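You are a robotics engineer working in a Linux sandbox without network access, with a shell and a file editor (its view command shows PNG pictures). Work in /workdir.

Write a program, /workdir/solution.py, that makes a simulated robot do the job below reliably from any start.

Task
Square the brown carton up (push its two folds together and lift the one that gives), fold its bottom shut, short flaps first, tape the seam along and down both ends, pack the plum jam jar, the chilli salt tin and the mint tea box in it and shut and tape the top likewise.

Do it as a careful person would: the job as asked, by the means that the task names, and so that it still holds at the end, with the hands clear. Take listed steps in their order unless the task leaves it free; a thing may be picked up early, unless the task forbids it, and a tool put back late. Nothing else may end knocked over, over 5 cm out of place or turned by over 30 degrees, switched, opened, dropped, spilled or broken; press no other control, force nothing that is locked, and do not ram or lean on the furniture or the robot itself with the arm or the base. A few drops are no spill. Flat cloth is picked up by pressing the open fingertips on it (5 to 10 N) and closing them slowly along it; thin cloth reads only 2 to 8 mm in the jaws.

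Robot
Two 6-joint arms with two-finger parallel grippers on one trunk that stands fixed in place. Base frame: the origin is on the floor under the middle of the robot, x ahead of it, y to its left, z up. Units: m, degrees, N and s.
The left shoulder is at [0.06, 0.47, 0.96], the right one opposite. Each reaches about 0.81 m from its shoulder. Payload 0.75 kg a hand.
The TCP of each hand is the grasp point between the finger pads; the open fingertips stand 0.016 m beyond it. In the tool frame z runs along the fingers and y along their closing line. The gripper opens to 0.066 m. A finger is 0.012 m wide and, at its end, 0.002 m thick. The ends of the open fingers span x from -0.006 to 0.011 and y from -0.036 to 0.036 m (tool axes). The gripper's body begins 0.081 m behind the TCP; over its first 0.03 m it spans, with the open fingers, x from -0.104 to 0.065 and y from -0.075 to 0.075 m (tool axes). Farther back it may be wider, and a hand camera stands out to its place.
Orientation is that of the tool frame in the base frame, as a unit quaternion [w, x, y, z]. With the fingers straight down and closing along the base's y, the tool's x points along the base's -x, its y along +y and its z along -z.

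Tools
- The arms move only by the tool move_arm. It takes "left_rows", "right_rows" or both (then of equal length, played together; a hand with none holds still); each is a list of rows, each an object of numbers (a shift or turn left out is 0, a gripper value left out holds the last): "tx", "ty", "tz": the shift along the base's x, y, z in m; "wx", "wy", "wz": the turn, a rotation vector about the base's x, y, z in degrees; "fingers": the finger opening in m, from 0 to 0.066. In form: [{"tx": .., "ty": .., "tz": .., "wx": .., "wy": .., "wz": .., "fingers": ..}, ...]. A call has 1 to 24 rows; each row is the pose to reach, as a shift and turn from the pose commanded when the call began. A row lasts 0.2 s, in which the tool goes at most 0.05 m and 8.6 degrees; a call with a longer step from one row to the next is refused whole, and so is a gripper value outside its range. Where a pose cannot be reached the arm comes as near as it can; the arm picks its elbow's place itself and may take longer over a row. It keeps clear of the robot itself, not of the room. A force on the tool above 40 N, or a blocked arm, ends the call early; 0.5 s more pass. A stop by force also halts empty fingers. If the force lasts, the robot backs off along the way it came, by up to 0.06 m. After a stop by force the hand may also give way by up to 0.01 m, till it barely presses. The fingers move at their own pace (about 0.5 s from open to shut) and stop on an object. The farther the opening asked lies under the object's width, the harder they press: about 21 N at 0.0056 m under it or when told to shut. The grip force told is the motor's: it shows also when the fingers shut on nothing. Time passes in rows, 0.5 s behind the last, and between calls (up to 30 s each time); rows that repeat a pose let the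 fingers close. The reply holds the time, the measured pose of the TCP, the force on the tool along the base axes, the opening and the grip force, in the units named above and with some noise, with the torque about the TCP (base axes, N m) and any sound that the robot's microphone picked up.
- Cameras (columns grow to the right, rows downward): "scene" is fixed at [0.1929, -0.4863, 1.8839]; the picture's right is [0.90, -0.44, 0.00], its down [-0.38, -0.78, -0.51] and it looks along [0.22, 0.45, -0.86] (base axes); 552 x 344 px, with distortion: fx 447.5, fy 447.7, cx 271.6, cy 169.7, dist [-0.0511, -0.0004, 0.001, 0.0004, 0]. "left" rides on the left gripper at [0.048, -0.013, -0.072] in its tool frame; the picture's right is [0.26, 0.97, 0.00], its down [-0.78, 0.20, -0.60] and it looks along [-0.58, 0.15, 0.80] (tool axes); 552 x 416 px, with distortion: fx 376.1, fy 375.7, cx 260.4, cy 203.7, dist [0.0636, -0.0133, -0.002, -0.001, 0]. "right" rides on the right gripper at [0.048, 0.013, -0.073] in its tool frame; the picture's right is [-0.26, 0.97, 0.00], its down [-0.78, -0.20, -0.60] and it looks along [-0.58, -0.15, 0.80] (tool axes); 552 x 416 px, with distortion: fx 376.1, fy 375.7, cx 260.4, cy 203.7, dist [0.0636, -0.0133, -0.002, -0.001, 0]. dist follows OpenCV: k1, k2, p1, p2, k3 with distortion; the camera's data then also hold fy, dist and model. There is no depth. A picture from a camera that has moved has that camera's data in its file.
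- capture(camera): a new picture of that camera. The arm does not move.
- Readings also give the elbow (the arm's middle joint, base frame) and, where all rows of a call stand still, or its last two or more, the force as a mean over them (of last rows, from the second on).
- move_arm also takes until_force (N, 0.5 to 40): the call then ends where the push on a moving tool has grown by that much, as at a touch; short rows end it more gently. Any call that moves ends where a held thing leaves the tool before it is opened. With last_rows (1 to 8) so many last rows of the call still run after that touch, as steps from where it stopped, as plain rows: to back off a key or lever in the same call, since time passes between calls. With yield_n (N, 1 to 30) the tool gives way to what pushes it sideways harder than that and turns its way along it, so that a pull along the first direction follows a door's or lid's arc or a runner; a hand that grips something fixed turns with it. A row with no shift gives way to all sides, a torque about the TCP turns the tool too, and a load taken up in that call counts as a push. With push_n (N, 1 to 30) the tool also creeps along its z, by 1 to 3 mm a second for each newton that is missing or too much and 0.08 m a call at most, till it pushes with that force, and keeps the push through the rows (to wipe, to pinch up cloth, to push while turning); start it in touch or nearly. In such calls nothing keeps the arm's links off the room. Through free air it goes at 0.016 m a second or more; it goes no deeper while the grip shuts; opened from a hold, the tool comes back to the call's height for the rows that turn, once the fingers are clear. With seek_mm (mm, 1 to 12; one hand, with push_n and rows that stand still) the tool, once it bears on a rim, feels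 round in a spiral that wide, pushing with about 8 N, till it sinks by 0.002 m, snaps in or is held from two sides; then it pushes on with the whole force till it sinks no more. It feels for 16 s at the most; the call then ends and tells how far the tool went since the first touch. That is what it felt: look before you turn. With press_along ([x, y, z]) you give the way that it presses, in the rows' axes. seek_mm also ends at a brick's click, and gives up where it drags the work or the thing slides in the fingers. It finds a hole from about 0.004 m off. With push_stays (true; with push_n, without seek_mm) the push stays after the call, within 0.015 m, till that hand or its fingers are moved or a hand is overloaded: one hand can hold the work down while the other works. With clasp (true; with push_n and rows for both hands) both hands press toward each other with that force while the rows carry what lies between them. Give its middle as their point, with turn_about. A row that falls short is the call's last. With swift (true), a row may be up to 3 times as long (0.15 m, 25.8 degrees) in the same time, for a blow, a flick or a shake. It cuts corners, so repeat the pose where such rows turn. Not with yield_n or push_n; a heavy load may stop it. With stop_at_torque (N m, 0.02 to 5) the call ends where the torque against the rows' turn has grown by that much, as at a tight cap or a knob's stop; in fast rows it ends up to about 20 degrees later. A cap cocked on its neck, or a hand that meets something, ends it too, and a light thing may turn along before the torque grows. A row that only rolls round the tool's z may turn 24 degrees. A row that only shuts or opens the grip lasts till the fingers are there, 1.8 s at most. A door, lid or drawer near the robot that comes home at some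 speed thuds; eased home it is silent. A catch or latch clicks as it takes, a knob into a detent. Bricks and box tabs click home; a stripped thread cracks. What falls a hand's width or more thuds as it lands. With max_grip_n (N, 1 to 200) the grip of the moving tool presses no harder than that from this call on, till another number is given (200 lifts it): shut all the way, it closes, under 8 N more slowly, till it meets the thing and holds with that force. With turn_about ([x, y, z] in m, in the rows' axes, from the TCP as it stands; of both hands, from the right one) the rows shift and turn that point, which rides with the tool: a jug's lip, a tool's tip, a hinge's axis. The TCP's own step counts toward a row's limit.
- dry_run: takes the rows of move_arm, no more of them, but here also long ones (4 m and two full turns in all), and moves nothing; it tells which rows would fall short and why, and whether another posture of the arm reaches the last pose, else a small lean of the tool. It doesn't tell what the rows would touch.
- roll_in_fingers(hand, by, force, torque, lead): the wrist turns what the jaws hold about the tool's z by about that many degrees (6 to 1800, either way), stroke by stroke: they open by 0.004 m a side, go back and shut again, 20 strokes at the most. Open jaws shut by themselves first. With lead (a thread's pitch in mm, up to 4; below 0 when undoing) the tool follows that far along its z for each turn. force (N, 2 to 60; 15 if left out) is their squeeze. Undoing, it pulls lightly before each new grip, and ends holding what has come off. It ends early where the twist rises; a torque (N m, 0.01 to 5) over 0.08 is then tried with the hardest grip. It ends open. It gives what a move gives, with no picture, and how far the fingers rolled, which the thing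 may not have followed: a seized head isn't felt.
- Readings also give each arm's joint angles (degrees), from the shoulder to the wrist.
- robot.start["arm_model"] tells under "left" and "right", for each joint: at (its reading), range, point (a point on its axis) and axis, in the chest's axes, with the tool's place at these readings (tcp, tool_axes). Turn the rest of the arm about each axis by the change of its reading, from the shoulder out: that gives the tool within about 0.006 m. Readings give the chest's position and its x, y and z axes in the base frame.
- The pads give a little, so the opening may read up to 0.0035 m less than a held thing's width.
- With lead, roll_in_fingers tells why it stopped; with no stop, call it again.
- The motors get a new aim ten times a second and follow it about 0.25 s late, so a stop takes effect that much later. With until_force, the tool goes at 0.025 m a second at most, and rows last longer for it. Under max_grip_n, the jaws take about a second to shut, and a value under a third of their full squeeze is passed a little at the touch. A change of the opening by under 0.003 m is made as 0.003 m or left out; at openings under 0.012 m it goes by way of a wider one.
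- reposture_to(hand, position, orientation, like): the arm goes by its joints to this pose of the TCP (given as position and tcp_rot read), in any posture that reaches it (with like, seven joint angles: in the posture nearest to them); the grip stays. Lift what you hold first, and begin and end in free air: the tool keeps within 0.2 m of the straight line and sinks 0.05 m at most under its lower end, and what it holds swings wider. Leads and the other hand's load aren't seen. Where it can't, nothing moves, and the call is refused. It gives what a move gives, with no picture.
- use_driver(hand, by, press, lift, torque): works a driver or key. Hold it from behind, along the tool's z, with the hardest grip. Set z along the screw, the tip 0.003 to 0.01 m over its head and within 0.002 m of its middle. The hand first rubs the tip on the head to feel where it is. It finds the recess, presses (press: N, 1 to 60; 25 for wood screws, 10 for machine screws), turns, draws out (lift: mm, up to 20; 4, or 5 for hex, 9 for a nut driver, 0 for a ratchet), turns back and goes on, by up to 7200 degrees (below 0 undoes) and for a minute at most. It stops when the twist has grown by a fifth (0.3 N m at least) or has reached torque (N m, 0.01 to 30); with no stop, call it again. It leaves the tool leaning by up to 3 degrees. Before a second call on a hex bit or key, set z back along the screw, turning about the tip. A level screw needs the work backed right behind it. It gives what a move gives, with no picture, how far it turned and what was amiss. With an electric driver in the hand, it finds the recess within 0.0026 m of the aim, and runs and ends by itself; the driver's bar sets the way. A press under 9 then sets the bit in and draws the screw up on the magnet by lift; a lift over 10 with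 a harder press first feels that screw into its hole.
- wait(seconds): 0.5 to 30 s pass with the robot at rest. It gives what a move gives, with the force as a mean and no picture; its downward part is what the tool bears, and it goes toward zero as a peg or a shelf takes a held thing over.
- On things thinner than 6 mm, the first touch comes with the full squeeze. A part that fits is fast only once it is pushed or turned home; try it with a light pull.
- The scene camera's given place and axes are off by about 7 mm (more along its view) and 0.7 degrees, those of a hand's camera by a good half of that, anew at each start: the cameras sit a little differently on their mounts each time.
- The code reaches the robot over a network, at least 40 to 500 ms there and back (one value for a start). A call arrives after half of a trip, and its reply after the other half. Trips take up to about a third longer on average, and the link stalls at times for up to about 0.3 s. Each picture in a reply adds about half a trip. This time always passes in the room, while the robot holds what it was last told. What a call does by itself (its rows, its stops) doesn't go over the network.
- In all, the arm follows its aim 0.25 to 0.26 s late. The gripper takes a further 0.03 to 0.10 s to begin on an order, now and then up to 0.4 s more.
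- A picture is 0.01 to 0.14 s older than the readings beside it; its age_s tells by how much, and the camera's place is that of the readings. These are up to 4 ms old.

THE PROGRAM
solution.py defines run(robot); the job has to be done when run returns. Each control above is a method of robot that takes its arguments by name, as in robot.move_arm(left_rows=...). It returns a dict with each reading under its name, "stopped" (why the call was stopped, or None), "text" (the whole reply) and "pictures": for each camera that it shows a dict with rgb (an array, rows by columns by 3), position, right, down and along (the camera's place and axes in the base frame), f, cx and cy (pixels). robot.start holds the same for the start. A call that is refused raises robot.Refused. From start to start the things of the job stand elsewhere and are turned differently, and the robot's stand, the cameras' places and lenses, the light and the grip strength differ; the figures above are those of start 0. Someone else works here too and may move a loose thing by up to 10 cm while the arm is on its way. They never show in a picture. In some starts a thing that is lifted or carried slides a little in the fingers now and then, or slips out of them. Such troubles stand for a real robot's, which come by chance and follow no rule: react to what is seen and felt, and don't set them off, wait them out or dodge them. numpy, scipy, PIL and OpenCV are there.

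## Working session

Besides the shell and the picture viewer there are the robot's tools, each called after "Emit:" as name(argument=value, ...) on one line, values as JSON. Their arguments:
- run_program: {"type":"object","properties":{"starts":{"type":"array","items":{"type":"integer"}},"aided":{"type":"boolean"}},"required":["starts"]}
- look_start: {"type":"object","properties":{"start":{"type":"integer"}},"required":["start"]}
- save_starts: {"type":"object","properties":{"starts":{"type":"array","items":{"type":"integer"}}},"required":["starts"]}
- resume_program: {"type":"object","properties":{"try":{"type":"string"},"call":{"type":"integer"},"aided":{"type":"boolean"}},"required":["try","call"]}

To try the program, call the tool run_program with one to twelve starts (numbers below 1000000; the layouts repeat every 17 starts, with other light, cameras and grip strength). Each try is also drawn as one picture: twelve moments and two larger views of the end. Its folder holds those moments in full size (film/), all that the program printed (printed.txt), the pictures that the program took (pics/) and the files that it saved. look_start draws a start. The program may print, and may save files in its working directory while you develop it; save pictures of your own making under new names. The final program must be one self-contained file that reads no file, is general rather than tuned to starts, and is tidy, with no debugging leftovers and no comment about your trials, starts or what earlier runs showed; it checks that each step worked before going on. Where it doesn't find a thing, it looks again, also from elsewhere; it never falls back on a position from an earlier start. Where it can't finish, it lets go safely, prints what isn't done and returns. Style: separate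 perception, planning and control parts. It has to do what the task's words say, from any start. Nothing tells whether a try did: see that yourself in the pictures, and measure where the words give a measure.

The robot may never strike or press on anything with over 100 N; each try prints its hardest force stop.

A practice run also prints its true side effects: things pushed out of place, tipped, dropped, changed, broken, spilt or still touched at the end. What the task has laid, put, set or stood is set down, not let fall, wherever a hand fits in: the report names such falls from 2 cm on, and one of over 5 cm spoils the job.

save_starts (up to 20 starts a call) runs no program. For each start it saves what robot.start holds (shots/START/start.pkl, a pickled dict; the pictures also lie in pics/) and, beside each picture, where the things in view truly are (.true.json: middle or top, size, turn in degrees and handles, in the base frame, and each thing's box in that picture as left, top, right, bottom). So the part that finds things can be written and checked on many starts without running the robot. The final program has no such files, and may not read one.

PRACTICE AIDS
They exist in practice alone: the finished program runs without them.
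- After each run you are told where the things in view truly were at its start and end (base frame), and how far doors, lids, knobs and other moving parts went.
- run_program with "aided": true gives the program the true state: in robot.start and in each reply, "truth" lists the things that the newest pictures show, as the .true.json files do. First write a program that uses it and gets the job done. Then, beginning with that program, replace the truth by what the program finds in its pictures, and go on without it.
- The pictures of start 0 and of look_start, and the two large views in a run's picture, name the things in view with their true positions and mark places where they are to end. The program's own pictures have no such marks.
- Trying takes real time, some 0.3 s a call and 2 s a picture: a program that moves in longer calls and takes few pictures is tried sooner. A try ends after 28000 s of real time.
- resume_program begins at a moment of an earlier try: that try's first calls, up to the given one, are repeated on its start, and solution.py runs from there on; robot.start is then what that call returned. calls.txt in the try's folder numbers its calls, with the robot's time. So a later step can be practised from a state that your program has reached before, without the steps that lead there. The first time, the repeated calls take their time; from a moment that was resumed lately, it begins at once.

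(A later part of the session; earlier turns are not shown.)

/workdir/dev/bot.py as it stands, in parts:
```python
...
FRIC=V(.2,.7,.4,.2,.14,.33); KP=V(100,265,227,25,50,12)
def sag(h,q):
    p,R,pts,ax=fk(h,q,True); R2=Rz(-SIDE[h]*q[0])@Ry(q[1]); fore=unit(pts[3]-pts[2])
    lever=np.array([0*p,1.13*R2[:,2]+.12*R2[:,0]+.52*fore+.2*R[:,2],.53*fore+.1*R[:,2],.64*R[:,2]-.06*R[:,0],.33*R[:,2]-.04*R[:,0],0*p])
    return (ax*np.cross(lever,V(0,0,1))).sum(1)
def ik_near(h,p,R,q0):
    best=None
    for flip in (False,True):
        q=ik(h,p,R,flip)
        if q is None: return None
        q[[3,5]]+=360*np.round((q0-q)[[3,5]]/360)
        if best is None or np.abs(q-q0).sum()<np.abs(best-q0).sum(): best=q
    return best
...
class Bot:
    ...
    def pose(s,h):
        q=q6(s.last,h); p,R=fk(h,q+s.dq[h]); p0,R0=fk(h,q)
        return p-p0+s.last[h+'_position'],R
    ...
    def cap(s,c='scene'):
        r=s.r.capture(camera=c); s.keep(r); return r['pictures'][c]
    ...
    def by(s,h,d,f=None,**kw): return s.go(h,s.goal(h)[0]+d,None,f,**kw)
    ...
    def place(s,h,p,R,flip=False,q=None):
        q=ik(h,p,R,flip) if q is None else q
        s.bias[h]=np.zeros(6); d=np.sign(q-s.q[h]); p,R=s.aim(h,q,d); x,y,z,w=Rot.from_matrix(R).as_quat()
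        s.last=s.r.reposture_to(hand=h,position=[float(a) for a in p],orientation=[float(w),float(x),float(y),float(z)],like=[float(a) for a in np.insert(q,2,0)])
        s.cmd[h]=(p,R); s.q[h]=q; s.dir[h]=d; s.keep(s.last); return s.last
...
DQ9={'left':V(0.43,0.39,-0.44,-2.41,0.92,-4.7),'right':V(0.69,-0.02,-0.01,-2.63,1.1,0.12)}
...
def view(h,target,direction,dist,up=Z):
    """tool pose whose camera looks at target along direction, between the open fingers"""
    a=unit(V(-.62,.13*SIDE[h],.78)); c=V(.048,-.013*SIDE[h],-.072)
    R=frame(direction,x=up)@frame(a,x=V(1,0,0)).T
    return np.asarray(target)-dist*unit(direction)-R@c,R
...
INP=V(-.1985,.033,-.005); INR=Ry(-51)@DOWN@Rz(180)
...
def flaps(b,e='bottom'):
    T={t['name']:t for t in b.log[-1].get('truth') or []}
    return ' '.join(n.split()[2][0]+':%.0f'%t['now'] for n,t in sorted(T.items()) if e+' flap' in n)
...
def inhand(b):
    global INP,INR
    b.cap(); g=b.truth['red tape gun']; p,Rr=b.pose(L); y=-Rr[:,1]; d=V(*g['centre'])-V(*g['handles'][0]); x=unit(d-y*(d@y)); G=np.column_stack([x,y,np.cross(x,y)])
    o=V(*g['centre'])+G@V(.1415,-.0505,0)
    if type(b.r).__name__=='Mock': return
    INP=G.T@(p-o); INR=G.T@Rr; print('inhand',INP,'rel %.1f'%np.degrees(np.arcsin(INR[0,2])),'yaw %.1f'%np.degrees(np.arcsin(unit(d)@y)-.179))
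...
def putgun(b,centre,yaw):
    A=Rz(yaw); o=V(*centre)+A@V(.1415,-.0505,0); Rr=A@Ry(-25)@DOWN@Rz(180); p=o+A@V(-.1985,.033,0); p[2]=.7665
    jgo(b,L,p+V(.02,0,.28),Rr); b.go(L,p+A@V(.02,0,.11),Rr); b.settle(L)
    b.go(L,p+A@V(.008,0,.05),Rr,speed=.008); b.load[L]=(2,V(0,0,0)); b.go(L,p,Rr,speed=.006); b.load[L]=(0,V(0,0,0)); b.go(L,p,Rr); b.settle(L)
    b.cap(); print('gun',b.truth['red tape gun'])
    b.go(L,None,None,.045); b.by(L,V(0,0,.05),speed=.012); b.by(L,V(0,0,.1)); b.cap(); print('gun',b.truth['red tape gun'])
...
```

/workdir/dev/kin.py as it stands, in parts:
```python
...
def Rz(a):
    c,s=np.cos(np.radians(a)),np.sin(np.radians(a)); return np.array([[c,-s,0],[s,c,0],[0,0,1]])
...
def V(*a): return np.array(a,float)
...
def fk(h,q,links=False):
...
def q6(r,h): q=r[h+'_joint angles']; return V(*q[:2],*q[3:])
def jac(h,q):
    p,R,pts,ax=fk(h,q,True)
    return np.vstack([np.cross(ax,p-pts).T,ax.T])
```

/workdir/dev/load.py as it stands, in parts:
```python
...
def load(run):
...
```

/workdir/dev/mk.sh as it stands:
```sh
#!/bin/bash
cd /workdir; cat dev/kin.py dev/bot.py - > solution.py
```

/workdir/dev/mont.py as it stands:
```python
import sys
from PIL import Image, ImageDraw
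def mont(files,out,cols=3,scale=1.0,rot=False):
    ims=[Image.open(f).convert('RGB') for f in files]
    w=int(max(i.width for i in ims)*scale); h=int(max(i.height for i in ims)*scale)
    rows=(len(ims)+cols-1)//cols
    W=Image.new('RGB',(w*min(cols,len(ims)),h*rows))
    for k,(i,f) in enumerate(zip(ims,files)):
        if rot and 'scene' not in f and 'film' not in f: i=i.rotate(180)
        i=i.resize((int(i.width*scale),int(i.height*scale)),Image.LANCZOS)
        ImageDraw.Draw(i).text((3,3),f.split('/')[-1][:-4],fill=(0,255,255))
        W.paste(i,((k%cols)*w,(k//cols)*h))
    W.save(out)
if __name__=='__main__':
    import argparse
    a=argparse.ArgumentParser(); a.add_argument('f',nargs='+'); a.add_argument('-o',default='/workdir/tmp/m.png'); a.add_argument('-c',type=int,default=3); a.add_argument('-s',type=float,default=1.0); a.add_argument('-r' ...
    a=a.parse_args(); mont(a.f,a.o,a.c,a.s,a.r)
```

Emit:
resume_program(try="059_start9", call=361, aided=true)

```text
start 9: the program ran to its end; ended at 680 s after 33 calls; force stops 0; side effects: tape gun is still touched; picture: runs/060_start9/film.png
truly, at the start (base frame, m): brown carton middle [0.415, 0.07, 0.742], turned -90.0 degrees; plum jam jar middle [0.583, -0.303, 0.775], turned 97.0 degrees; brown carton inside top [0.372, 0.07, 0.818], turned -90.0 degrees; chilli salt tin middle [0.494, -0.313, 0.77], turned 97.0 degrees; mint tea box middle [0.404, -0.324, 0.777], turned 97.0 degrees; brown carton left bottom flap middle [0.332, 0.1, 0.748], turned to 0.0 degrees (shut 90.0, open 0.0); brown carton front bottom flap middle [0.328, 0.07, 0.742], turned to 0.0 degrees (shut 90.0, open 0.0); brown carton left wall middle [0.415, 0.1, 0.748], turned to 2.0 degrees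 (shut 90.0, open 0.0); pantry tray middle [0.494, -0.313, 0.746], turned 97.0 degrees; brown carton right wall middle [0.414, -0.11, 0.744], turned to 2.0 degrees (shut 90.0, open 0.0); brown carton left top flap middle [0.497, 0.1, 0.748], turned to 0.0 degrees (shut 90.0, open 0.0); brown carton front top flap middle [0.501, 0.07, 0.742], turned to 0.0 degrees (shut 90.0, open 0.0); brown carton back wall middle [0.414, -0.08, 0.751], turned to 178.0 degrees (shut 90.0, open 0.0); brown carton back bottom flap middle [0.328, -0.08, 0.751], turned to 0.0 degrees (shut 90.0, open 0.0); brown carton back top flap middle [0.501, -0.08, 0.751], turned to 0.0 degrees (shut 90.0, open 0.0); red tape gun middle [0.456, 0.35, 0.769], turned 0.0 degrees
truly, at the end (base frame, m): brown carton middle [0.441, -0.01, 0.79], turned -130.0 degrees; brown carton right wall middle [0.312, -0.045, 0.79], turned to 87.5 degrees (shut 90.0, open 0.0); brown carton right top flap middle [0.335, -0.015, 0.834], turned to 89.9 degrees (shut 90.0, open 0.0); red tape gun middle [0.501, 0.175, 1.011], turned -120.0 degrees; brown carton back top flap middle [0.349, 0.059, 0.838], turned to 90.3 degrees (shut 90.0, open 0.0); brown carton front top flap middle [0.412, 0.015, 0.838], turned to 89.8 degrees (shut 90.0, open 0.0); brown carton back wall middle [0.32, 0.084, 0.79], turned to 92.5 degrees (shut 90.0, open 0.0); brown carton left top flap middle [0.426, 0.089, 0.834], turned to 89.9 degrees (shut 90.0, open 0.0); brown carton left wall middle [0.449, 0.119, 0.79], turned to 87.5 degrees (shut 90.0, open 0.0); pantry tray middle [0.494, -0.313, 0.746], turned 97.0 degrees; leaflet middle [0.805, 0.05, 0.873], turned -90.0 degrees
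truly, parts that move: brown carton left bottom flap turns from 90 (shut) to 0 (open) degrees: 0 at the start, 0 to 89.8 on the way, 89.7 at the end; brown carton front bottom flap turns from 90 (shut) to 0 (open) degrees: 0 at the start, 0 to 90.1 on the way, 90 at the end; brown carton left wall turns from 90 (shut) to 0 (open) degrees: 2 at the start, 2 to 87.5 on the way, 87.5 at the end; brown carton right wall turns from 90 (shut) to 0 (open) degrees: 2 at the start, 2 to 87.5 on the way, 87.5 at the end; brown carton left top flap turns from 90 (shut) to 0 (open) degrees: 0 at the start, 0 to 90 on the way, 89.9 at the end; brown carton front top flap turns from 90 (shut) to 0 (open) degrees: 0 at the start, -23.6 to 89.9 on the way, 89.8 at the end; brown carton back wall turns from 90 (shut) to 0 (open) degrees: 178 at the start, 92.5 to 178 on the way, 92.5 at the end; brown carton back bottom flap turns from 90 (shut) to 0 (open) degrees: 0 at the start, 0 to 0 on the way, 0 at the end
corner roller [-86.  11.] n 5/2 lean -1 F [ 6. -4. -2.] w 21.8 read [  6. -82.  22.] b:90 f:89 [0.438, -0.014]
   ! 633.1 ['heard: rip']
top roller [-80.  10.] n 1/-4 lean -1 F [ 4. -4.  6.] w 21.8 read [  0. -83.  20.] b:90 f:90 [0.438, -0.014]
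   ! 642.8 ['heard: rip, rip, rip']
top roller [ 9. 11.] n 1/-4 lean 8 F [ 3. -2.  7.] w 21.8 read [ 2. 10. 21.] b:90 f:90 [0.438, -0.014]
   ! 647.6 ['heard: rip, rip, rip']
top roller [77. 11.] n 2/-1 lean 23 F [-2. -2.  8.] w 22.1 read [ 3. 90. 17.] b:90 f:90 [0.438, -0.014]
   ! 659.3 ['heard: rip']
end roller [92. 11.] n 0/-1 lean 45 F [-3. -3.  3.] w 22.7 read [  0. 114.   9.] b:90 f:90 [0.438, -0.014]
corner roller [128. -11.] n 1/-1 lean 49 F [-4. -3. -3.] w 22.0 read [ -1. 136.  -3.] b:90 f:90 [0.438, -0.013]
over roller [123. -21.] n 3/-1 lean 53 F [-0. -0. -3.] w 22.0 read [  2. 130. -12.] b:90 f:90 [0.439, -0.012]
   ! 669.1 ['heard: rip']
   ! 671.5 ['heard: rip, snap, rip']
wall roller [127. -68.] n 1/0 lean 50 F [ 1.  6. -2.] w 23.9 read [  3. 117. -41.] b:90 f:90 [0.44, -0.011]
   ! 673.9 ['heard: snap']
cut45 roller [130. -67.] n 4/2 lean 40 F [ 4.  5. -6.] w 23.9 read [  7. 115. -42.] b:90 f:90 [0.441, -0.01]
away roller [165. -72.] n 3/2 lean 24 F [ 5.  1. -6.] w 23.9 read [  5. 145. -53.] b:90 f:90 [0.441, -0.01]
up roller [172.  20.] n 5/-2 lean 26 F [-0.  1. -6.] w 22.9 read [  3. 163.  36.] b:90 f:90 [0.441, -0.01]
```

```bash
cd /workdir; tail -1 runs/060_start9/calls.txt; dev/mk.sh <<'EOF'
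@guarded
def run(robot,S):
    global INP,INR
    b=S['b']=Bot(robot,DQ9,'060_start9'); b.f={L:0,R:0}
    c=V(.3805,.037,.841); A=Rz(-40); W=lambda *a:c+A@V(*a); s=A[:,1]; n=A[:,0]
    b.cap(L); inhand(b); b.by(L,V(-.04,.04,.04)); b.by(R,V(0,-.02,.1)); b.by(R,V(0,-.15,0.02),f=.066)
    putgun(b,(.456,.35,.769),0)
    b.place(L,*view(L,W(0,.107,-.03),V(-.35,-.65,-.55),.22)); b.cap(L)
    b.place(R,*view(R,W(0,-.107,-.01),V(.35,.7,-.6),.24)); b.cap(R)
EOF
python3 dev/mock.py 9 060
```

```text
394 679.9 s capture
MOCK: t=693 line 419 close l-gun-table:-31
mock done, t=707
```

Emit:
resume_program(try="060_start9", call=394, aided=true)

```text
start 9: the program ran to its end; ended at 715 s after 21 calls; force stops 0; side effects: tape gun is still touched; picture: runs/061_start9/film.png
truly, at the start (base frame, m): brown carton middle [0.415, 0.07, 0.742], turned -90.0 degrees; plum jam jar middle [0.583, -0.303, 0.775], turned 97.0 degrees; brown carton inside top [0.372, 0.07, 0.818], turned -90.0 degrees; chilli salt tin middle [0.494, -0.313, 0.77], turned 97.0 degrees; mint tea box middle [0.404, -0.324, 0.777], turned 97.0 degrees; brown carton left bottom flap middle [0.332, 0.1, 0.748], turned to 0.0 degrees (shut 90.0, open 0.0); brown carton front bottom flap middle [0.328, 0.07, 0.742], turned to 0.0 degrees (shut 90.0, open 0.0); brown carton left wall middle [0.415, 0.1, 0.748], turned to 2.0 degrees (shut 90.0, open 0.0); pantry tray middle [0.494, -0.313, 0.746], turned 97.0 degrees; brown carton right wall middle [0.414, -0.11, 0.744], turned to 2.0 degrees (shut 90.0, open 0.0); brown carton left top flap middle [0.497, 0.1, 0.748], turned to 0.0 degrees (shut 90.0, open 0.0); brown carton front top flap middle [0.501, 0.07, 0.742], turned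 to 0.0 degrees (shut 90.0, open 0.0); brown carton back wall middle [0.414, -0.08, 0.751], turned to 178.0 degrees (shut 90.0, open 0.0); brown carton back bottom flap middle [0.328, -0.08, 0.751], turned to 0.0 degrees (shut 90.0, open 0.0); brown carton back top flap middle [0.501, -0.08, 0.751], turned to 0.0 degrees (shut 90.0, open 0.0); red tape gun middle [0.456, 0.35, 0.769], turned 0.0 degrees
truly, at the end (base frame, m): brown carton middle [0.441, -0.01, 0.79], turned -130.0 degrees; brown carton left wall middle [0.449, 0.119, 0.79], turned to 87.5 degrees (shut 90.0, open 0.0); brown carton left top flap middle [0.426, 0.089, 0.834], turned to 89.9 degrees (shut 90.0, open 0.0); red tape gun middle [0.457, 0.35, 0.769], turned 0.0 degrees; brown carton front top flap middle [0.412, 0.015, 0.838], turned to 89.8 degrees (shut 90.0, open 0.0); brown carton back top flap middle [0.349, 0.059, 0.838], turned to 90.3 degrees (shut 90.0, open 0.0); brown carton back wall middle [0.32, 0.084, 0.79], turned to 92.5 degrees (shut 90.0, open 0.0); brown carton right wall middle [0.312, -0.045, 0.79], turned to 87.5 degrees (shut 90.0, open 0.0); brown carton right top flap middle [0.335, -0.015, 0.834], turned to 89.9 degrees (shut 90.0, open 0.0); brown carton front bottom flap middle [0.412, 0.015, 0.742], turned to 90.0 degrees (shut 90.0, open 0.0); pantry tray middle [0.494, -0.313, 0.746], turned 97.0 degrees; leaflet middle [0.805, 0.05, 0.873], turned -90.0 degrees; tea towel middle [0.534, -0.551, 0.752], its own corners [[0.391, -0.412, 0.741], [0.41, -0.655, 0.741], [0.662, -0.678, 0.741], [0.659, -0.445, 0.741]], 48% lying open
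truly, parts that move: brown carton left bottom flap turns from 90 (shut) to 0 (open) degrees: 0 at the start, 0 to 0 on the way, 0 at the end; brown carton front bottom flap turns from 90 (shut) to 0 (open) degrees: 0 at the start, 0 to 90 on the way, 90 at the end; brown carton left wall turns from 90 (shut) to 0 (open) degrees: 2 at the start, 2 to 87.5 on the way, 87.5 at the end; brown carton right wall turns from 90 (shut) to 0 (open) degrees: 2 at the start, 2 to 87.5 on the way, 87.5 at the end; brown carton left top flap turns from 90 (shut) to 0 (open) degrees: 0 at the start, 0 to 90 on the way, 89.9 at the end; brown carton front top flap turns from 90 (shut) to 0 (open) degrees: 0 at the start, 0 to 89.9 on the way, 89.8 at the end; brown carton back wall turns from 90 (shut) to 0 (open) degrees: 178 at the start, 92.5 to 178 on the way, 92.5 at the end; brown carton back bottom flap turns from 90 (shut) to 0 (open) degrees: 0 at the start, 0 to 0 on the way, 0 at the end
inhand [-0.2122  0.0389 -0.005 ] rel 51.0 yaw -7.9
gun {'name': 'red tape gun', 'centre': [0.464, 0.348, 0.77], 'size': [0.307, 0.125, 0.058], 'yaw': 0.0, 'tilt': 0, 'foot_top_z': [0.74, 0.799], 'handles': [[0.371, 0.331, 0.77]]}
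gun {'name': 'red tape gun', 'centre': [0.464, 0.349, 0.769], 'size': [0.307, 0.125, 0.058], 'yaw': 0.0, 'tilt': 0, 'foot_top_z': [0.74, 0.798], 'handles': [[0.371, 0.331, 0.769]]}
['solution.py", line 178, in run', 'solution.py", line 421, in run', 'lution.py", line 160, in place', 'bot_link.py", line 68, in call', '_link.py", line 54, in _answer'] Refused: it found no way there; nothing moved
```

```bash
cd /workdir; ls runs/061_start9/pics | grep png; python3 dev/mont.py $(ls runs/061_start9/pics/*left.png) $(ls runs/061_start9/pics/*right.png | tail -1) -c 3 -r
```

```text
455_scene.png
456_left.png
457_scene.png
469_scene.png
473_scene.png
475_left.pngls: cannot access 'runs/061_start9/pics/*right.png': No such file or directory
```

View /workdir/tmp/m.png

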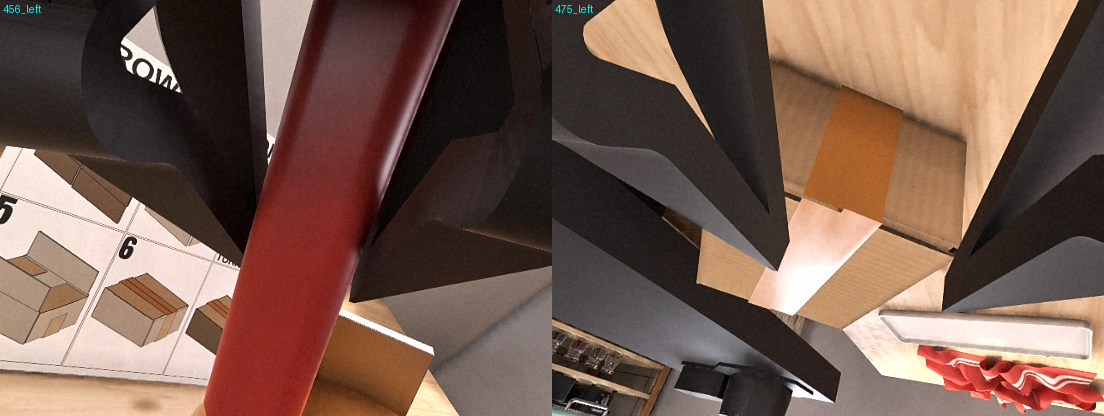

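```bash
cd /workdir; python3 - <<'EOF'
exec(open('dev/kin.py').read()); exec(open('dev/bot.py').read())
import glob
at=INR.T@-INP; A=Rz(-39.5)
for run,t0,t1 in (('059',617,632),('060',624,680)):
    for r in pickle.load(open(f'runs/{run}_start9/log.pkl','rb')):
        if 'left_position' not in r or not t0<r['t']<t1: continue
        S=r['state']; q=q6(r,L); qc=ik_near(L,*S['cmd'][L],q); p,Rr=fk(L,q); J=jac(L,q); a=Rr@at
        Jr=J[:3]+np.cross(J[3:].T,a).T; f=V(0,0,4); Wl=np.r_[f,np.cross(Rr@V(.05,0,.06),f)]
        d=np.radians(qc-q-sag(L,q)-FRIC*S['dir'][L]-S['bias'][L])-J.T@Wl/KP
        w=1/np.radians(FRIC+.1); F=np.linalg.lstsq((Jr.T/KP[:,None])*w[:,None],d*w,rcond=None)[0]
        C=A.T@Jr@np.diag(1/KP)@Jr.T@A
        print(run,r['t'],(A.T@F).round(1),'mm/N',(np.diag(C)*1e3).round(1),r['left_gripper_width'],r['left_grip_force'])
for n in (0,3,9):
    g=[(r.get('left_grip_force',0),r.get('right_grip_force',0)) for f in glob.glob(f'runs/*_start{n}/log.pkl') for r in pickle.load(open(f,'rb'))]
    print(n,np.max(g,0) if g else None)
EOF
grep -h -i "grip" runs/00[2-9]*/printed.txt | head -5 | cut -c1-200
```

```text
059 617.4 [ 0.7 -0.2 -1.5] mm/N [4.6 8.6 2.3] 0.0218 21.2
059 618.6 [-0.6  0.4  0.1] mm/N [4.6 8.6 2.3] 0.0218 21.2
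059 621.8 [  3.7   2.4 -10.3] mm/N [4.3 8.6 2.3] 0.023 21.1
059 624.8 [ 2.3  2.5 -6.2] mm/N [4.3 8.8 2.3] 0.023 20.9
059 627.0 [-0.   0.3 -1. ] mm/N [4.3 8.9 2.3] 0.022 21.2
059 628.9 [ 1.8  1.5 -6.4] mm/N [4.4 8.8 2.2] 0.0218 21.4
059 630.9 [  3.    1.6 -12.2] mm/N [4.4 8.8 2.1] 0.022 21.1
060 625.2 [ 1.   2.9 -4.9] mm/N [4.3 8.8 2.3] 0.023 20.5
060 627.0 [-0.3  1.   0.1] mm/N [4.2 8.9 2.3] 0.023 20.8
060 628.8 [-2.5  0.5  5.1] mm/N [4.3 9.  2.4] 0.0218 20.4
060 630.7 [-0.4  0.4 -0.3] mm/N [4.1 9.  2.3] 0.0218 21.0
060 633.1 [  1.8   0.8 -11.6] mm/N [4.1 8.9 2.2] 0.0218 21.3
060 635.1 [  1.7   0.8 -11.4] mm/N [4.1 8.9 2.2] 0.0218 20.2
060 637.2 [  1.5   0.8 -10.7] mm/N [4.1 8.9 2.2] 0.0218 20.5
060 638.6 [  1.5   0.8 -10.7] mm/N [4.1 8.9 2.2] 0.0218 21.1
060 642.8 [  2.4  -0.4 -13. ] mm/N [3.4 8.6 2.3] 0.0218 21.3
060 647.6 [-0.8  0.8 -6.9] mm/N [3.1 8.2 2.7] 0.0221 21.0
060 650.1 [-0.2  0.6 -7.9] mm/N [3.1 8.2 2.7] 0.0221 20.9
060 651.9 [-0.2  0.5 -8. ] mm/N [3.1 8.2 2.7] 0.0221 21.0
060 653.2 [-0.2  0.5 -8. ] mm/N [3.1 8.2 2.7] 0.0221 20.8
060 654.8 [-0.2  0.5 -7.9] mm/N [3.1 8.2 2.7] 0.0221 20.7
060 659.3 [ 0.5  0.2 -6.5] mm/N [3.3 6.6 4.1] 0.0227 20.8
060 662.3 [-0.6  0.6 -3.5] mm/N [3.4 6.  4.6] 0.0227 21.5
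060 664.5 [-0.3  0.1 -2.1] mm/N [3.5 5.5 4.9] 0.022 21.1
060 667.3 [-0.2 -1.6 -2.8] mm/N [3.6 5.1 5.2] 0.022 21.0
060 669.1 [ 1.  -7.4 -4.5] mm/N [3.6 4.9 5.5] 0.0238 20.3
060 671.5 [ 1.5 -7.4 -5.4] mm/N [3.8 4.8 5.3] 0.0239 20.8
060 673.9 [ 1.5 -5.2 -6.4] mm/N [3.5 5.7 4.6] 0.0239 21.3
060 676.3 [ 1.  -0.7 -4.9] mm/N [3.2 7.2 3.2] 0.0239 21.1
060 679.5 [-0.1 -0.  -2.8] mm/N [3.1 7.6 3.5] 0.0229 20.8
0 None
3 [26.9 26.1]
9 [21.8 21.5]
2.7646398544311523 dict_keys(['stopped', 'text', 't', 'left_position', 'left_tcp_rot', 'left_contact_force', 'left_ft_torque', 'left_gripper_width', 'left_grip_force', 'left_joint angles', 'left_elbow
left_gripper_width: 0.066
left_grip_force: 0.1
right_gripper_width: 0.066
right_grip_force: 0.1
```

```bash
mkdir -p /workdir/src; cd /workdir; cat > src/a_geometry.py <<'EOF'
"""Square a flat carton up, tape its bottom, pack three things in it and tape its top.

Parts: geometry, models of the things, perception, planning, control, and the job itself.
Units are metres, degrees and newtons; places are in the robot's base frame.
"""
from collections import namedtuple
from dataclasses import dataclass, replace
from itertools import product

import cv2
import numpy as np
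from scipy.spatial import cKDTree
from scipy.spatial.transform import Rotation

# ======================================================================================
# Geometry
# ======================================================================================

X, Y, Z = np.eye(3)
LEFT, RIGHT = "left", "right"
SIDE = {LEFT: 1, RIGHT: -1}
DOWN = np.diag([-1.0, 1.0, -1.0])       # fingers down, closing along the base's y
TIP = 0.016                             # fingertips beyond the tool's centre point
OPEN = 0.066                            # widest opening of the fingers
UPPER_ARM, FOREARM, HAND = (0.06, 0.0, 0.3), 0.3, 0.1997
JOINT_LOW = np.array([-175, -104, 2, -175, -105, -175.0])
JOINT_HIGH = np.array([175, 70, 178, 175, 126, 175.0])

Pose = namedtuple("Pose", "p R opening")
Box = namedtuple("Box", "centre axes half")


class Trouble(Exception):
    """A step did not work."""


class OutOfReach(Trouble):
    """An arm cannot take a pose."""


def vec(*values):
    return np.array(values, float)


def unit(v):
    return np.asarray(v, float) / np.linalg.norm(v)


def sind(angle):
    return np.sin(np.radians(angle))


def cosd(angle):
    return np.cos(np.radians(angle))


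def wrap(angle, period=360.0):
    return (angle + period / 2) % period - period / 2


def heading(v):
    return np.degrees(np.arctan2(v[1], v[0]))


def rx(angle):
    c, s = cosd(angle), sind(angle)
    return np.array([[1, 0, 0], [0, c, -s], [0, s, c]])


def ry(angle):
    c, s = cosd(angle), sind(angle)
    return np.array([[c, 0, s], [0, 1, 0], [-s, 0, c]])


def rz(angle):
    c, s = cosd(angle), sind(angle)
    return np.array([[c, -s, 0], [s, c, 0], [0, 0, 1]])


def from_rotvec(turn):
    return Rotation.from_rotvec(np.radians(turn)).as_matrix()


def to_rotvec(R):
    return np.degrees(Rotation.from_matrix(R).as_rotvec())


def frame(z, x):
    """Axes with the given z and with x as near to the given one as can be."""
    z = unit(z)
    x = unit(x - (x @ z) * z)
    return np.column_stack([x, np.cross(z, x), z])


def at_tip(point, R, opening=0.0, finger=0):
    """Pose with the middle of the fingertips, or the tip of finger -1 or +1, at a point."""
    return Pose(point - R @ vec(0, finger * opening / 2, TIP), R, opening)


def shifted(pose, shift):
    return pose._replace(p=pose.p + shift)


def between(a, b, share):
    turn = to_rotvec(b.R @ a.R.T)
    return Pose(a.p + (b.p - a.p) * share, from_rotvec(turn * share) @ a.R, b.opening)


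def box_distance(points, box):
    """Distance of points from a box; negative inside."""
    beyond = np.abs((points - box.centre) @ box.axes) - box.half
    return np.linalg.norm(np.maximum(beyond, 0), axis=-1) + np.minimum(beyond.max(-1), 0)


def box_outline(low, high, spacing):
    """Points along the twelve edges of a box."""
    ticks = [np.linspace(a, b, int((b - a) / spacing) + 2) for a, b in zip(low, high)]
    grid = np.array(list(product(*ticks)))
    return grid[((grid == low) | (grid == high)).sum(1) >= 2]


def shoulder(hand):
    return vec(0.06, 0.47 * SIDE[hand], 0.96)


def chain(hand, q):
    """Place and axes of the tool, and a point and the axis of each joint."""
    side = SIDE[hand]
    waist = rz(-side * q[0])
    upper = waist @ ry(q[1])
    fore = upper @ ry(q[2])
    bent = fore @ rz(-side * q[3]) @ ry(q[4])
    elbow = shoulder(hand) + upper @ UPPER_ARM
    wrist = elbow + FOREARM * fore[:, 2]
    points = np.array([shoulder(hand)] * 2 + [elbow] + [wrist] * 3)
    axes = np.array([-side * Z, waist[:, 1], waist[:, 1], -side * fore[:, 2], bent[:, 1], -side * bent[:, 2]])
    return wrist + HAND * bent[:, 2], bent @ rz(-side * q[5]), points, axes


def forward(hand, q, opening=None):
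    return Pose(*chain(hand, q)[:2], opening)


def jacobian(hand, q):
    p, _, points, axes = chain(hand, q)
    return np.vstack([np.cross(axes, p - points).T, axes.T])


def postures(hand, pose):
    """The two sets of joint angles that give a pose, with the wrist bent either way."""
    side = SIDE[hand]
    wrist = pose.p - HAND * pose.R[:, 2] - shoulder(hand)
    upper = np.linalg.norm(UPPER_ARM)
    cosine = (wrist @ wrist - upper ** 2 - FOREARM ** 2) / (2 * upper * FOREARM)
    if abs(cosine) > 1:
        raise OutOfReach(f"the {hand} arm cannot reach {np.round(pose.p, 3)}")
    bend, kink = np.degrees(np.arccos(cosine)), heading(vec(UPPER_ARM[2], UPPER_ARM[0]))
    lift = heading(vec(wrist[2], np.hypot(*wrist[:2]))) - heading(vec(upper + FOREARM * cosine, FOREARM * sind(bend)))
    rest = (rz(heading(wrist)) @ ry(lift + bend)).T @ pose.R
    pitch = np.degrees(np.arccos(np.clip(rest[2, 2], -1, 1)))
    twist, roll = heading(rest[:2, 2]), heading(vec(-rest[2, 0], rest[2, 1]))
    return [vec(-side * heading(wrist), lift - kink, bend + kink,
                wrap(-side * (twist + half)), sign * pitch, wrap(-side * (roll + half)))
            for sign, half in ((1, 0), (-1, 180))]


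def nearest_posture(hand, pose, q):
    """Joint angles for a pose that follow on from the angles q."""
    return min((q + wrap(option - q) for option in postures(hand, pose)), key=lambda new: np.abs(new - q).sum())


def joint_margin(q):
    return min((q - JOINT_LOW).min(), (JOINT_HIGH - q).min())
EOF
cat > src/b_models.py <<'EOF'


# ======================================================================================
# Models of the robot's body and of the things
# ======================================================================================

TABLE = 0.74                            # height of the table top
BOARD = 0.0035                          # thickness of the card
FLAP = 0.075                            # from a flap's crease to its free edge
HALF_LONG, HALF_SHORT = 0.107, 0.077    # from the carton's middle to its walls
LONG_CREASE, SHORT_CREASE = 0.0485, 0.0445
FLAT_TOP = 0.752                        # upper face of the flat carton
MIDDLE_HEIGHT = {"lying": 0.819, "bottom up": 0.864, "upright": 0.7905}
ROLLER = 0.0115                         # radius of the tape gun's roller
GUN_HEIGHT = 0.769                      # middle plane of the gun as it lies on the table

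Item = namedtuple("Item", "name half height square grip")
ITEMS = (Item("plum jam jar", 0.026, 0.062, False, 15.0),
         Item("chilli salt tin", 0.0255, 0.052, False, 12.0),
         Item("mint tea box", 0.026, 0.066, True, 8.0))

ROOM = [Box(vec(0.6, 0, TABLE - 0.05), np.eye(3), vec(0.6, 1.0, 0.05)),     # the table
        Box(vec(0, 0, 0.733), np.eye(3), vec(0.18, 0.6, 0.1))]              # the robot's deck


def finger_points():
    """Outline of one finger from its inner face, in tool axes."""
    return np.array([(x, y, z)
                     for z in np.arange(TIP, -0.079, -0.0078)
                     for x in np.linspace(np.interp(-z, [-TIP, 0.05], [-0.003, -0.028]),
                                          np.interp(-z, [-TIP, 0.035, 0.045], [0.006, 0.018, 0.028]), 3)
                     for y in (np.interp(-z, [-TIP, 0.05], [0, 0.005]),
                               np.interp(-z, [-TIP, 0.028, 0.045], [0.002, 0.022, 0.026]))])


FINGER = finger_points()
HAND_PARTS = [box_outline(vec(*low), vec(*high), 0.014) for low, high in (
    ((-0.020, -0.078, -0.100), (0.020, 0.078, -0.078)),     # rail
    ((0.045, -0.034, -0.094), (0.066, 0.034, -0.072)),      # camera
    ((-0.120, -0.025, -0.143), (-0.065, 0.025, -0.098)),    # outrigger
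    ((-0.065, -0.020, -0.110), (0.045, 0.020, -0.090)),     # bracket
    ((-0.030, -0.032, -0.215), (0.030, 0.032, -0.100)))]    # wrist
LINK = box_outline(vec(-0.03, -0.035, 0), vec(0.03, 0.035, 0.3), 0.03)

# The gun's axes: origin in the roller, x from the handle to the roller, y towards the roll.
GUN_ROLL = vec(-0.1075, 0.0605, 0)
GUN_BOXES = [Box(GUN_ROLL, np.eye(3), vec(0.048, 0.048, 0.029)),
             Box(vec(-0.232, 0.033, 0), np.eye(3), vec(0.063, 0.012, 0.018)),
             Box(vec(-0.025, 0.008, 0), np.eye(3), vec(0.036, 0.018, 0.029))]
GUN_PARTS = [box_outline(box.centre - box.half, box.centre + box.half, 0.014) for box in GUN_BOXES]


def arm_parts(hand, q, opening, carried=()):
    """Convex sets of points that outline an arm and what it carries (given in tool axes)."""
    p, R, joints, axes = chain(hand, q)
    finger = FINGER + opening / 2 * Y
    parts = [p + part @ R.T for part in (finger, finger * (1, -1, 1), *HAND_PARTS, *carried)]
    for start, end in ((joints[2], joints[3]), (joints[1], joints[2])):
        parts.append(start + LINK @ frame(end - start, np.cross(axes[1], end - start)).T)
    return parts


@dataclass(frozen=True)
class Thing:
    """Something that lies on the table, with its place and turn."""
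    centre: np.ndarray
    yaw: float

    @property
    def axes(self):
        return rz(self.yaw)

    def point(self, *local):
        return self.centre + self.axes @ vec(*local)


@dataclass(frozen=True)
class Flat(Thing):
    """The flat carton, from the middle of its outline at table height: x along the tube, folds at y = +-0.18."""

    def boxes(self):
        return [Box(self.point(0, 0, 0.006), self.axes, vec(0.1235, 0.18, 0.006))]


@dataclass(frozen=True)
class Gun(Thing):
    """The tape gun on the table, from its roller."""

    def boxes(self):
        return [Box(self.point(*box.centre), self.axes, box.half) for box in GUN_BOXES]


@dataclass(frozen=True)
class Standing(Thing):
    """One of the things to pack, from the middle of its top."""
    item: Item = None

    def boxes(self):
        half = vec(self.item.half, self.item.half, self.item.height / 2)
        return [Box(self.centre - half[2] * Z, self.axes, half)]


FAR, NEAR, INNER, OUTER = range(4)      # the walls at +y, -y, -x and +x of a standing carton


@dataclass(frozen=True)
class Carton(Thing):
    """The squared carton, from its middle. Standing, its seam runs along y; lying, its tube runs along x."""
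    attitude: str = "lying"
    shear: float = 0.0                  # how far its corners are from square
    upper: tuple = (0, 0, 0, 0)         # how far each flap is folded in; when lying, those at -x
    lower: tuple = (0, 0, 0, 0)

    @property
    def top(self):
        """Outer face of the shut upper flaps."""
        return self.centre[2] + LONG_CREASE + 0.002

    def panels(self):
        """The four walls, the four upper flaps and the four lower flaps."""
        axes = self.axes @ ry(-90) if self.attitude == "lying" else self.axes
        across = vec(cosd(self.shear), -sind(self.shear), 0)
        walls = ((HALF_LONG * Y, across, HALF_SHORT, SHORT_CREASE), (-HALF_LONG * Y, -across, HALF_SHORT, SHORT_CREASE),
                 (-HALF_SHORT * across, Y, HALF_LONG, LONG_CREASE), (HALF_SHORT * across, -Y, HALF_LONG, LONG_CREASE))
        boxes = []

        def add(middle, along, up, half_width, half_height):
            boxes.append(Box(self.centre + axes @ middle, axes @ np.column_stack([along, up, np.cross(along, up)]),
                             vec(half_width, half_height, BOARD / 2)))

        for middle, along, half_width, crease in walls:
            add(middle, along, Z, half_width, crease)
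        for end, angles in ((Z, self.upper), (-Z, self.lower)):
            for (middle, along, half_width, crease), angle in zip(walls, angles):
                up = end * cosd(angle) + np.cross(along, Z) * sind(angle)
                add(middle + crease * end + FLAP / 2 * up, along, up, half_width - 0.005, FLAP / 2)
        return boxes

    boxes = panels

    def flap_point(self, wall, angle, radius, off=0.0, along=0.0):
        """Point by an upper flap at that angle: so far from its crease, off its outer face and along it."""
        out, reach, crease = ((Y, HALF_LONG, SHORT_CREASE), (-Y, HALF_LONG, SHORT_CREASE),
                              (-X, HALF_SHORT, LONG_CREASE), (X, HALF_SHORT, LONG_CREASE))[wall]
        return self.point(*(out * (reach - radius * sind(angle) + off * cosd(angle))
                            + Z * (crease + radius * cosd(angle) + off * sind(angle))
                            + (X if wall in (FAR, NEAR) else Y) * along))
EOF
python3 - <<'EOF'
import pickle
exec(open('/workdir/src/a_geometry.py').read()); exec(open('/workdir/src/b_models.py').read())
np.set_printoptions(precision=4,suppress=True,linewidth=200)
for n in range(17):
    r=pickle.load(open(f'/workdir/shots/{n}/start.pkl','rb')); o=[]
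    for h in SIDE:
        q=np.delete(r[h+'_joint angles'],2); P=forward(h,q); w,x,y,z=r[h+'_tcp_rot']; R=Rotation.from_quat([x,y,z,w]).as_matrix()
        c=r['pictures'][h]
        assert np.abs(nearest_posture(h,P,q+3)-q).max()<1e-6
        o+=[((P.p-r[h+'_position'])*1e3).round(1),(R.T@(c['position']-r[h+'_position'])*1e3).round(0)]
    print(n,*o,r['chest position'],r['chest axes'][0],r['pictures']['scene']['f'])
print(sum(len(p) for p in arm_parts(LEFT,q,0)))
print({k:v for k,v in r['pictures']['scene'].items() if k!='rgb'})
EOF
```

```text
0 [-0.4 -0.4  0.2] [ 48. -11. -72.] [ 0.5 -0.2  0.5] [ 49.  14. -72.] [-0.0, -0.0, 0.9599] [1.0, -0.0004, 0.0] 447.5
1 [-0.2 -0.4 -0.2] [ 47. -12. -72.] [0.1 0.5 0.2] [ 48.  13. -72.] [-0.0001, 0.0001, 0.9599] [1.0, -0.0004, 0.0] 428.9
2 [ 0.1 -0.  -0.2] [ 48. -14. -73.] [0.2 0.7 0. ] [ 47.  13. -72.] [-0.0002, -0.0, 0.96] [1.0, -0.0004, 0.0] 360.0
3 [ 0.2 -0.3  0. ] [ 50. -13. -73.] [0.6 0.2 0. ] [ 48.  12. -72.] [-0.0, -0.0001, 0.9599] [1.0, -0.0004, 0.0] 375.2
4 [-0.3 -0.2 -0.2] [ 48. -14. -73.] [0.5 0.5 0. ] [ 47.  13. -72.] [-0.0001, -0.0002, 0.96] [1.0, -0.0004, 0.0] 343.4
5 [0.7 0.1 0. ] [ 47. -13. -73.] [0.1 0.4 0.2] [ 48.  13. -73.] [-0.0001, 0.0, 0.96] [1.0, 0.0, 0.0] 447.5
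6 [ 0.4 -0.1  0. ] [ 48. -12. -73.] [0.4 0.2 0.1] [ 49.  13. -72.] [-0.0001, 0.0, 0.9601] [1.0, -0.0004, 0.0] 396.0
7 [ 0.2 -0.2 -0.2] [ 48. -14. -73.] [0.5 0.2 0.3] [ 47.  13. -73.] [0.0, -0.0001, 0.9601] [1.0, -0.0004, 0.0] 382.1
8 [ 0.  -0.3  0.2] [ 49. -14. -73.] [0.1 0.2 0.1] [ 48.  12. -73.] [0.0001, -0.0, 0.96] [1.0, 0.0, 0.0] 400.6
9 [-0.  -0.1 -0.2] [ 49. -14. -73.] [0.5 0.3 0.1] [ 48.  12. -72.] [-0.0001, 0.0001, 0.9599] [1.0, -0.0004, 0.0] 339.6
10 [ 0.1 -0.8  0.4] [ 49. -13. -73.] [ 0.5  0.3 -0.5] [ 49.  12. -72.] [-0.0, -0.0003, 0.9599] [1.0, -0.0004, 0.0] 380.3
11 [ 0.1 -0.3  0.4] [ 47. -13. -73.] [-0.4  0.3 -0.1] [ 47.  13. -72.] [-0.0001, -0.0001, 0.9601] [1.0, -0.0004, 0.0] 285.0
12 [-0.  -0.3 -0.1] [ 50. -13. -73.] [0.2 0.3 0.3] [ 44.  11. -67.] [-0.0001, -0.0, 0.9602] [1.0, -0.0004, 0.0] 447.5
13 [ 0.1  0.2 -0.5] [ 50. -12. -73.] [ 0.6  0.3 -0.4] [ 49.  12. -72.] [0.0, -0.0, 0.9602] [1.0, -0.0004, 0.0] 385.0
14 [ 0.1 -0.1 -0.7] [ 45. -13. -70.] [ 0.4 -0.4  0.3] [ 47.  14. -72.] [-0.0001, 0.0, 0.9602] [1.0, 0.0, 0.0] 447.5
15 [-0.1 -0.4 -0.1] [ 49. -12. -72.] [ 0.5  0.7 -0. ] [ 49.  13. -72.] [-0.0, 0.0001, 0.96] [1.0, -0.0004, 0.0] 423.9
16 [-0.  -0.8 -0.4] [ 48. -12. -73.] [ 0.6  0.3 -0.1] [ 49.  14. -72.] [0.0001, 0.0002, 0.9601] [1.0, 0.0, 0.0] 368.2
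544
{'position': array([ 0.3457, -0.1155,  1.7844]), 'right': array([ 0.8123, -0.5832,  0.    ]), 'down': array([-0.5719, -0.7965, -0.1962]), 'along': array([ 0.1144,  0.1594, -0.9806]), 'f': 368.2, 'cx': 271.6, 'cy': 169.7, 'fy': 368.4, 'dist': array([-0.0511, -0.0004,  0.001 ,  0.0004,  0.    ]), 'model': 'radial', 'age_s': 0.047}
```

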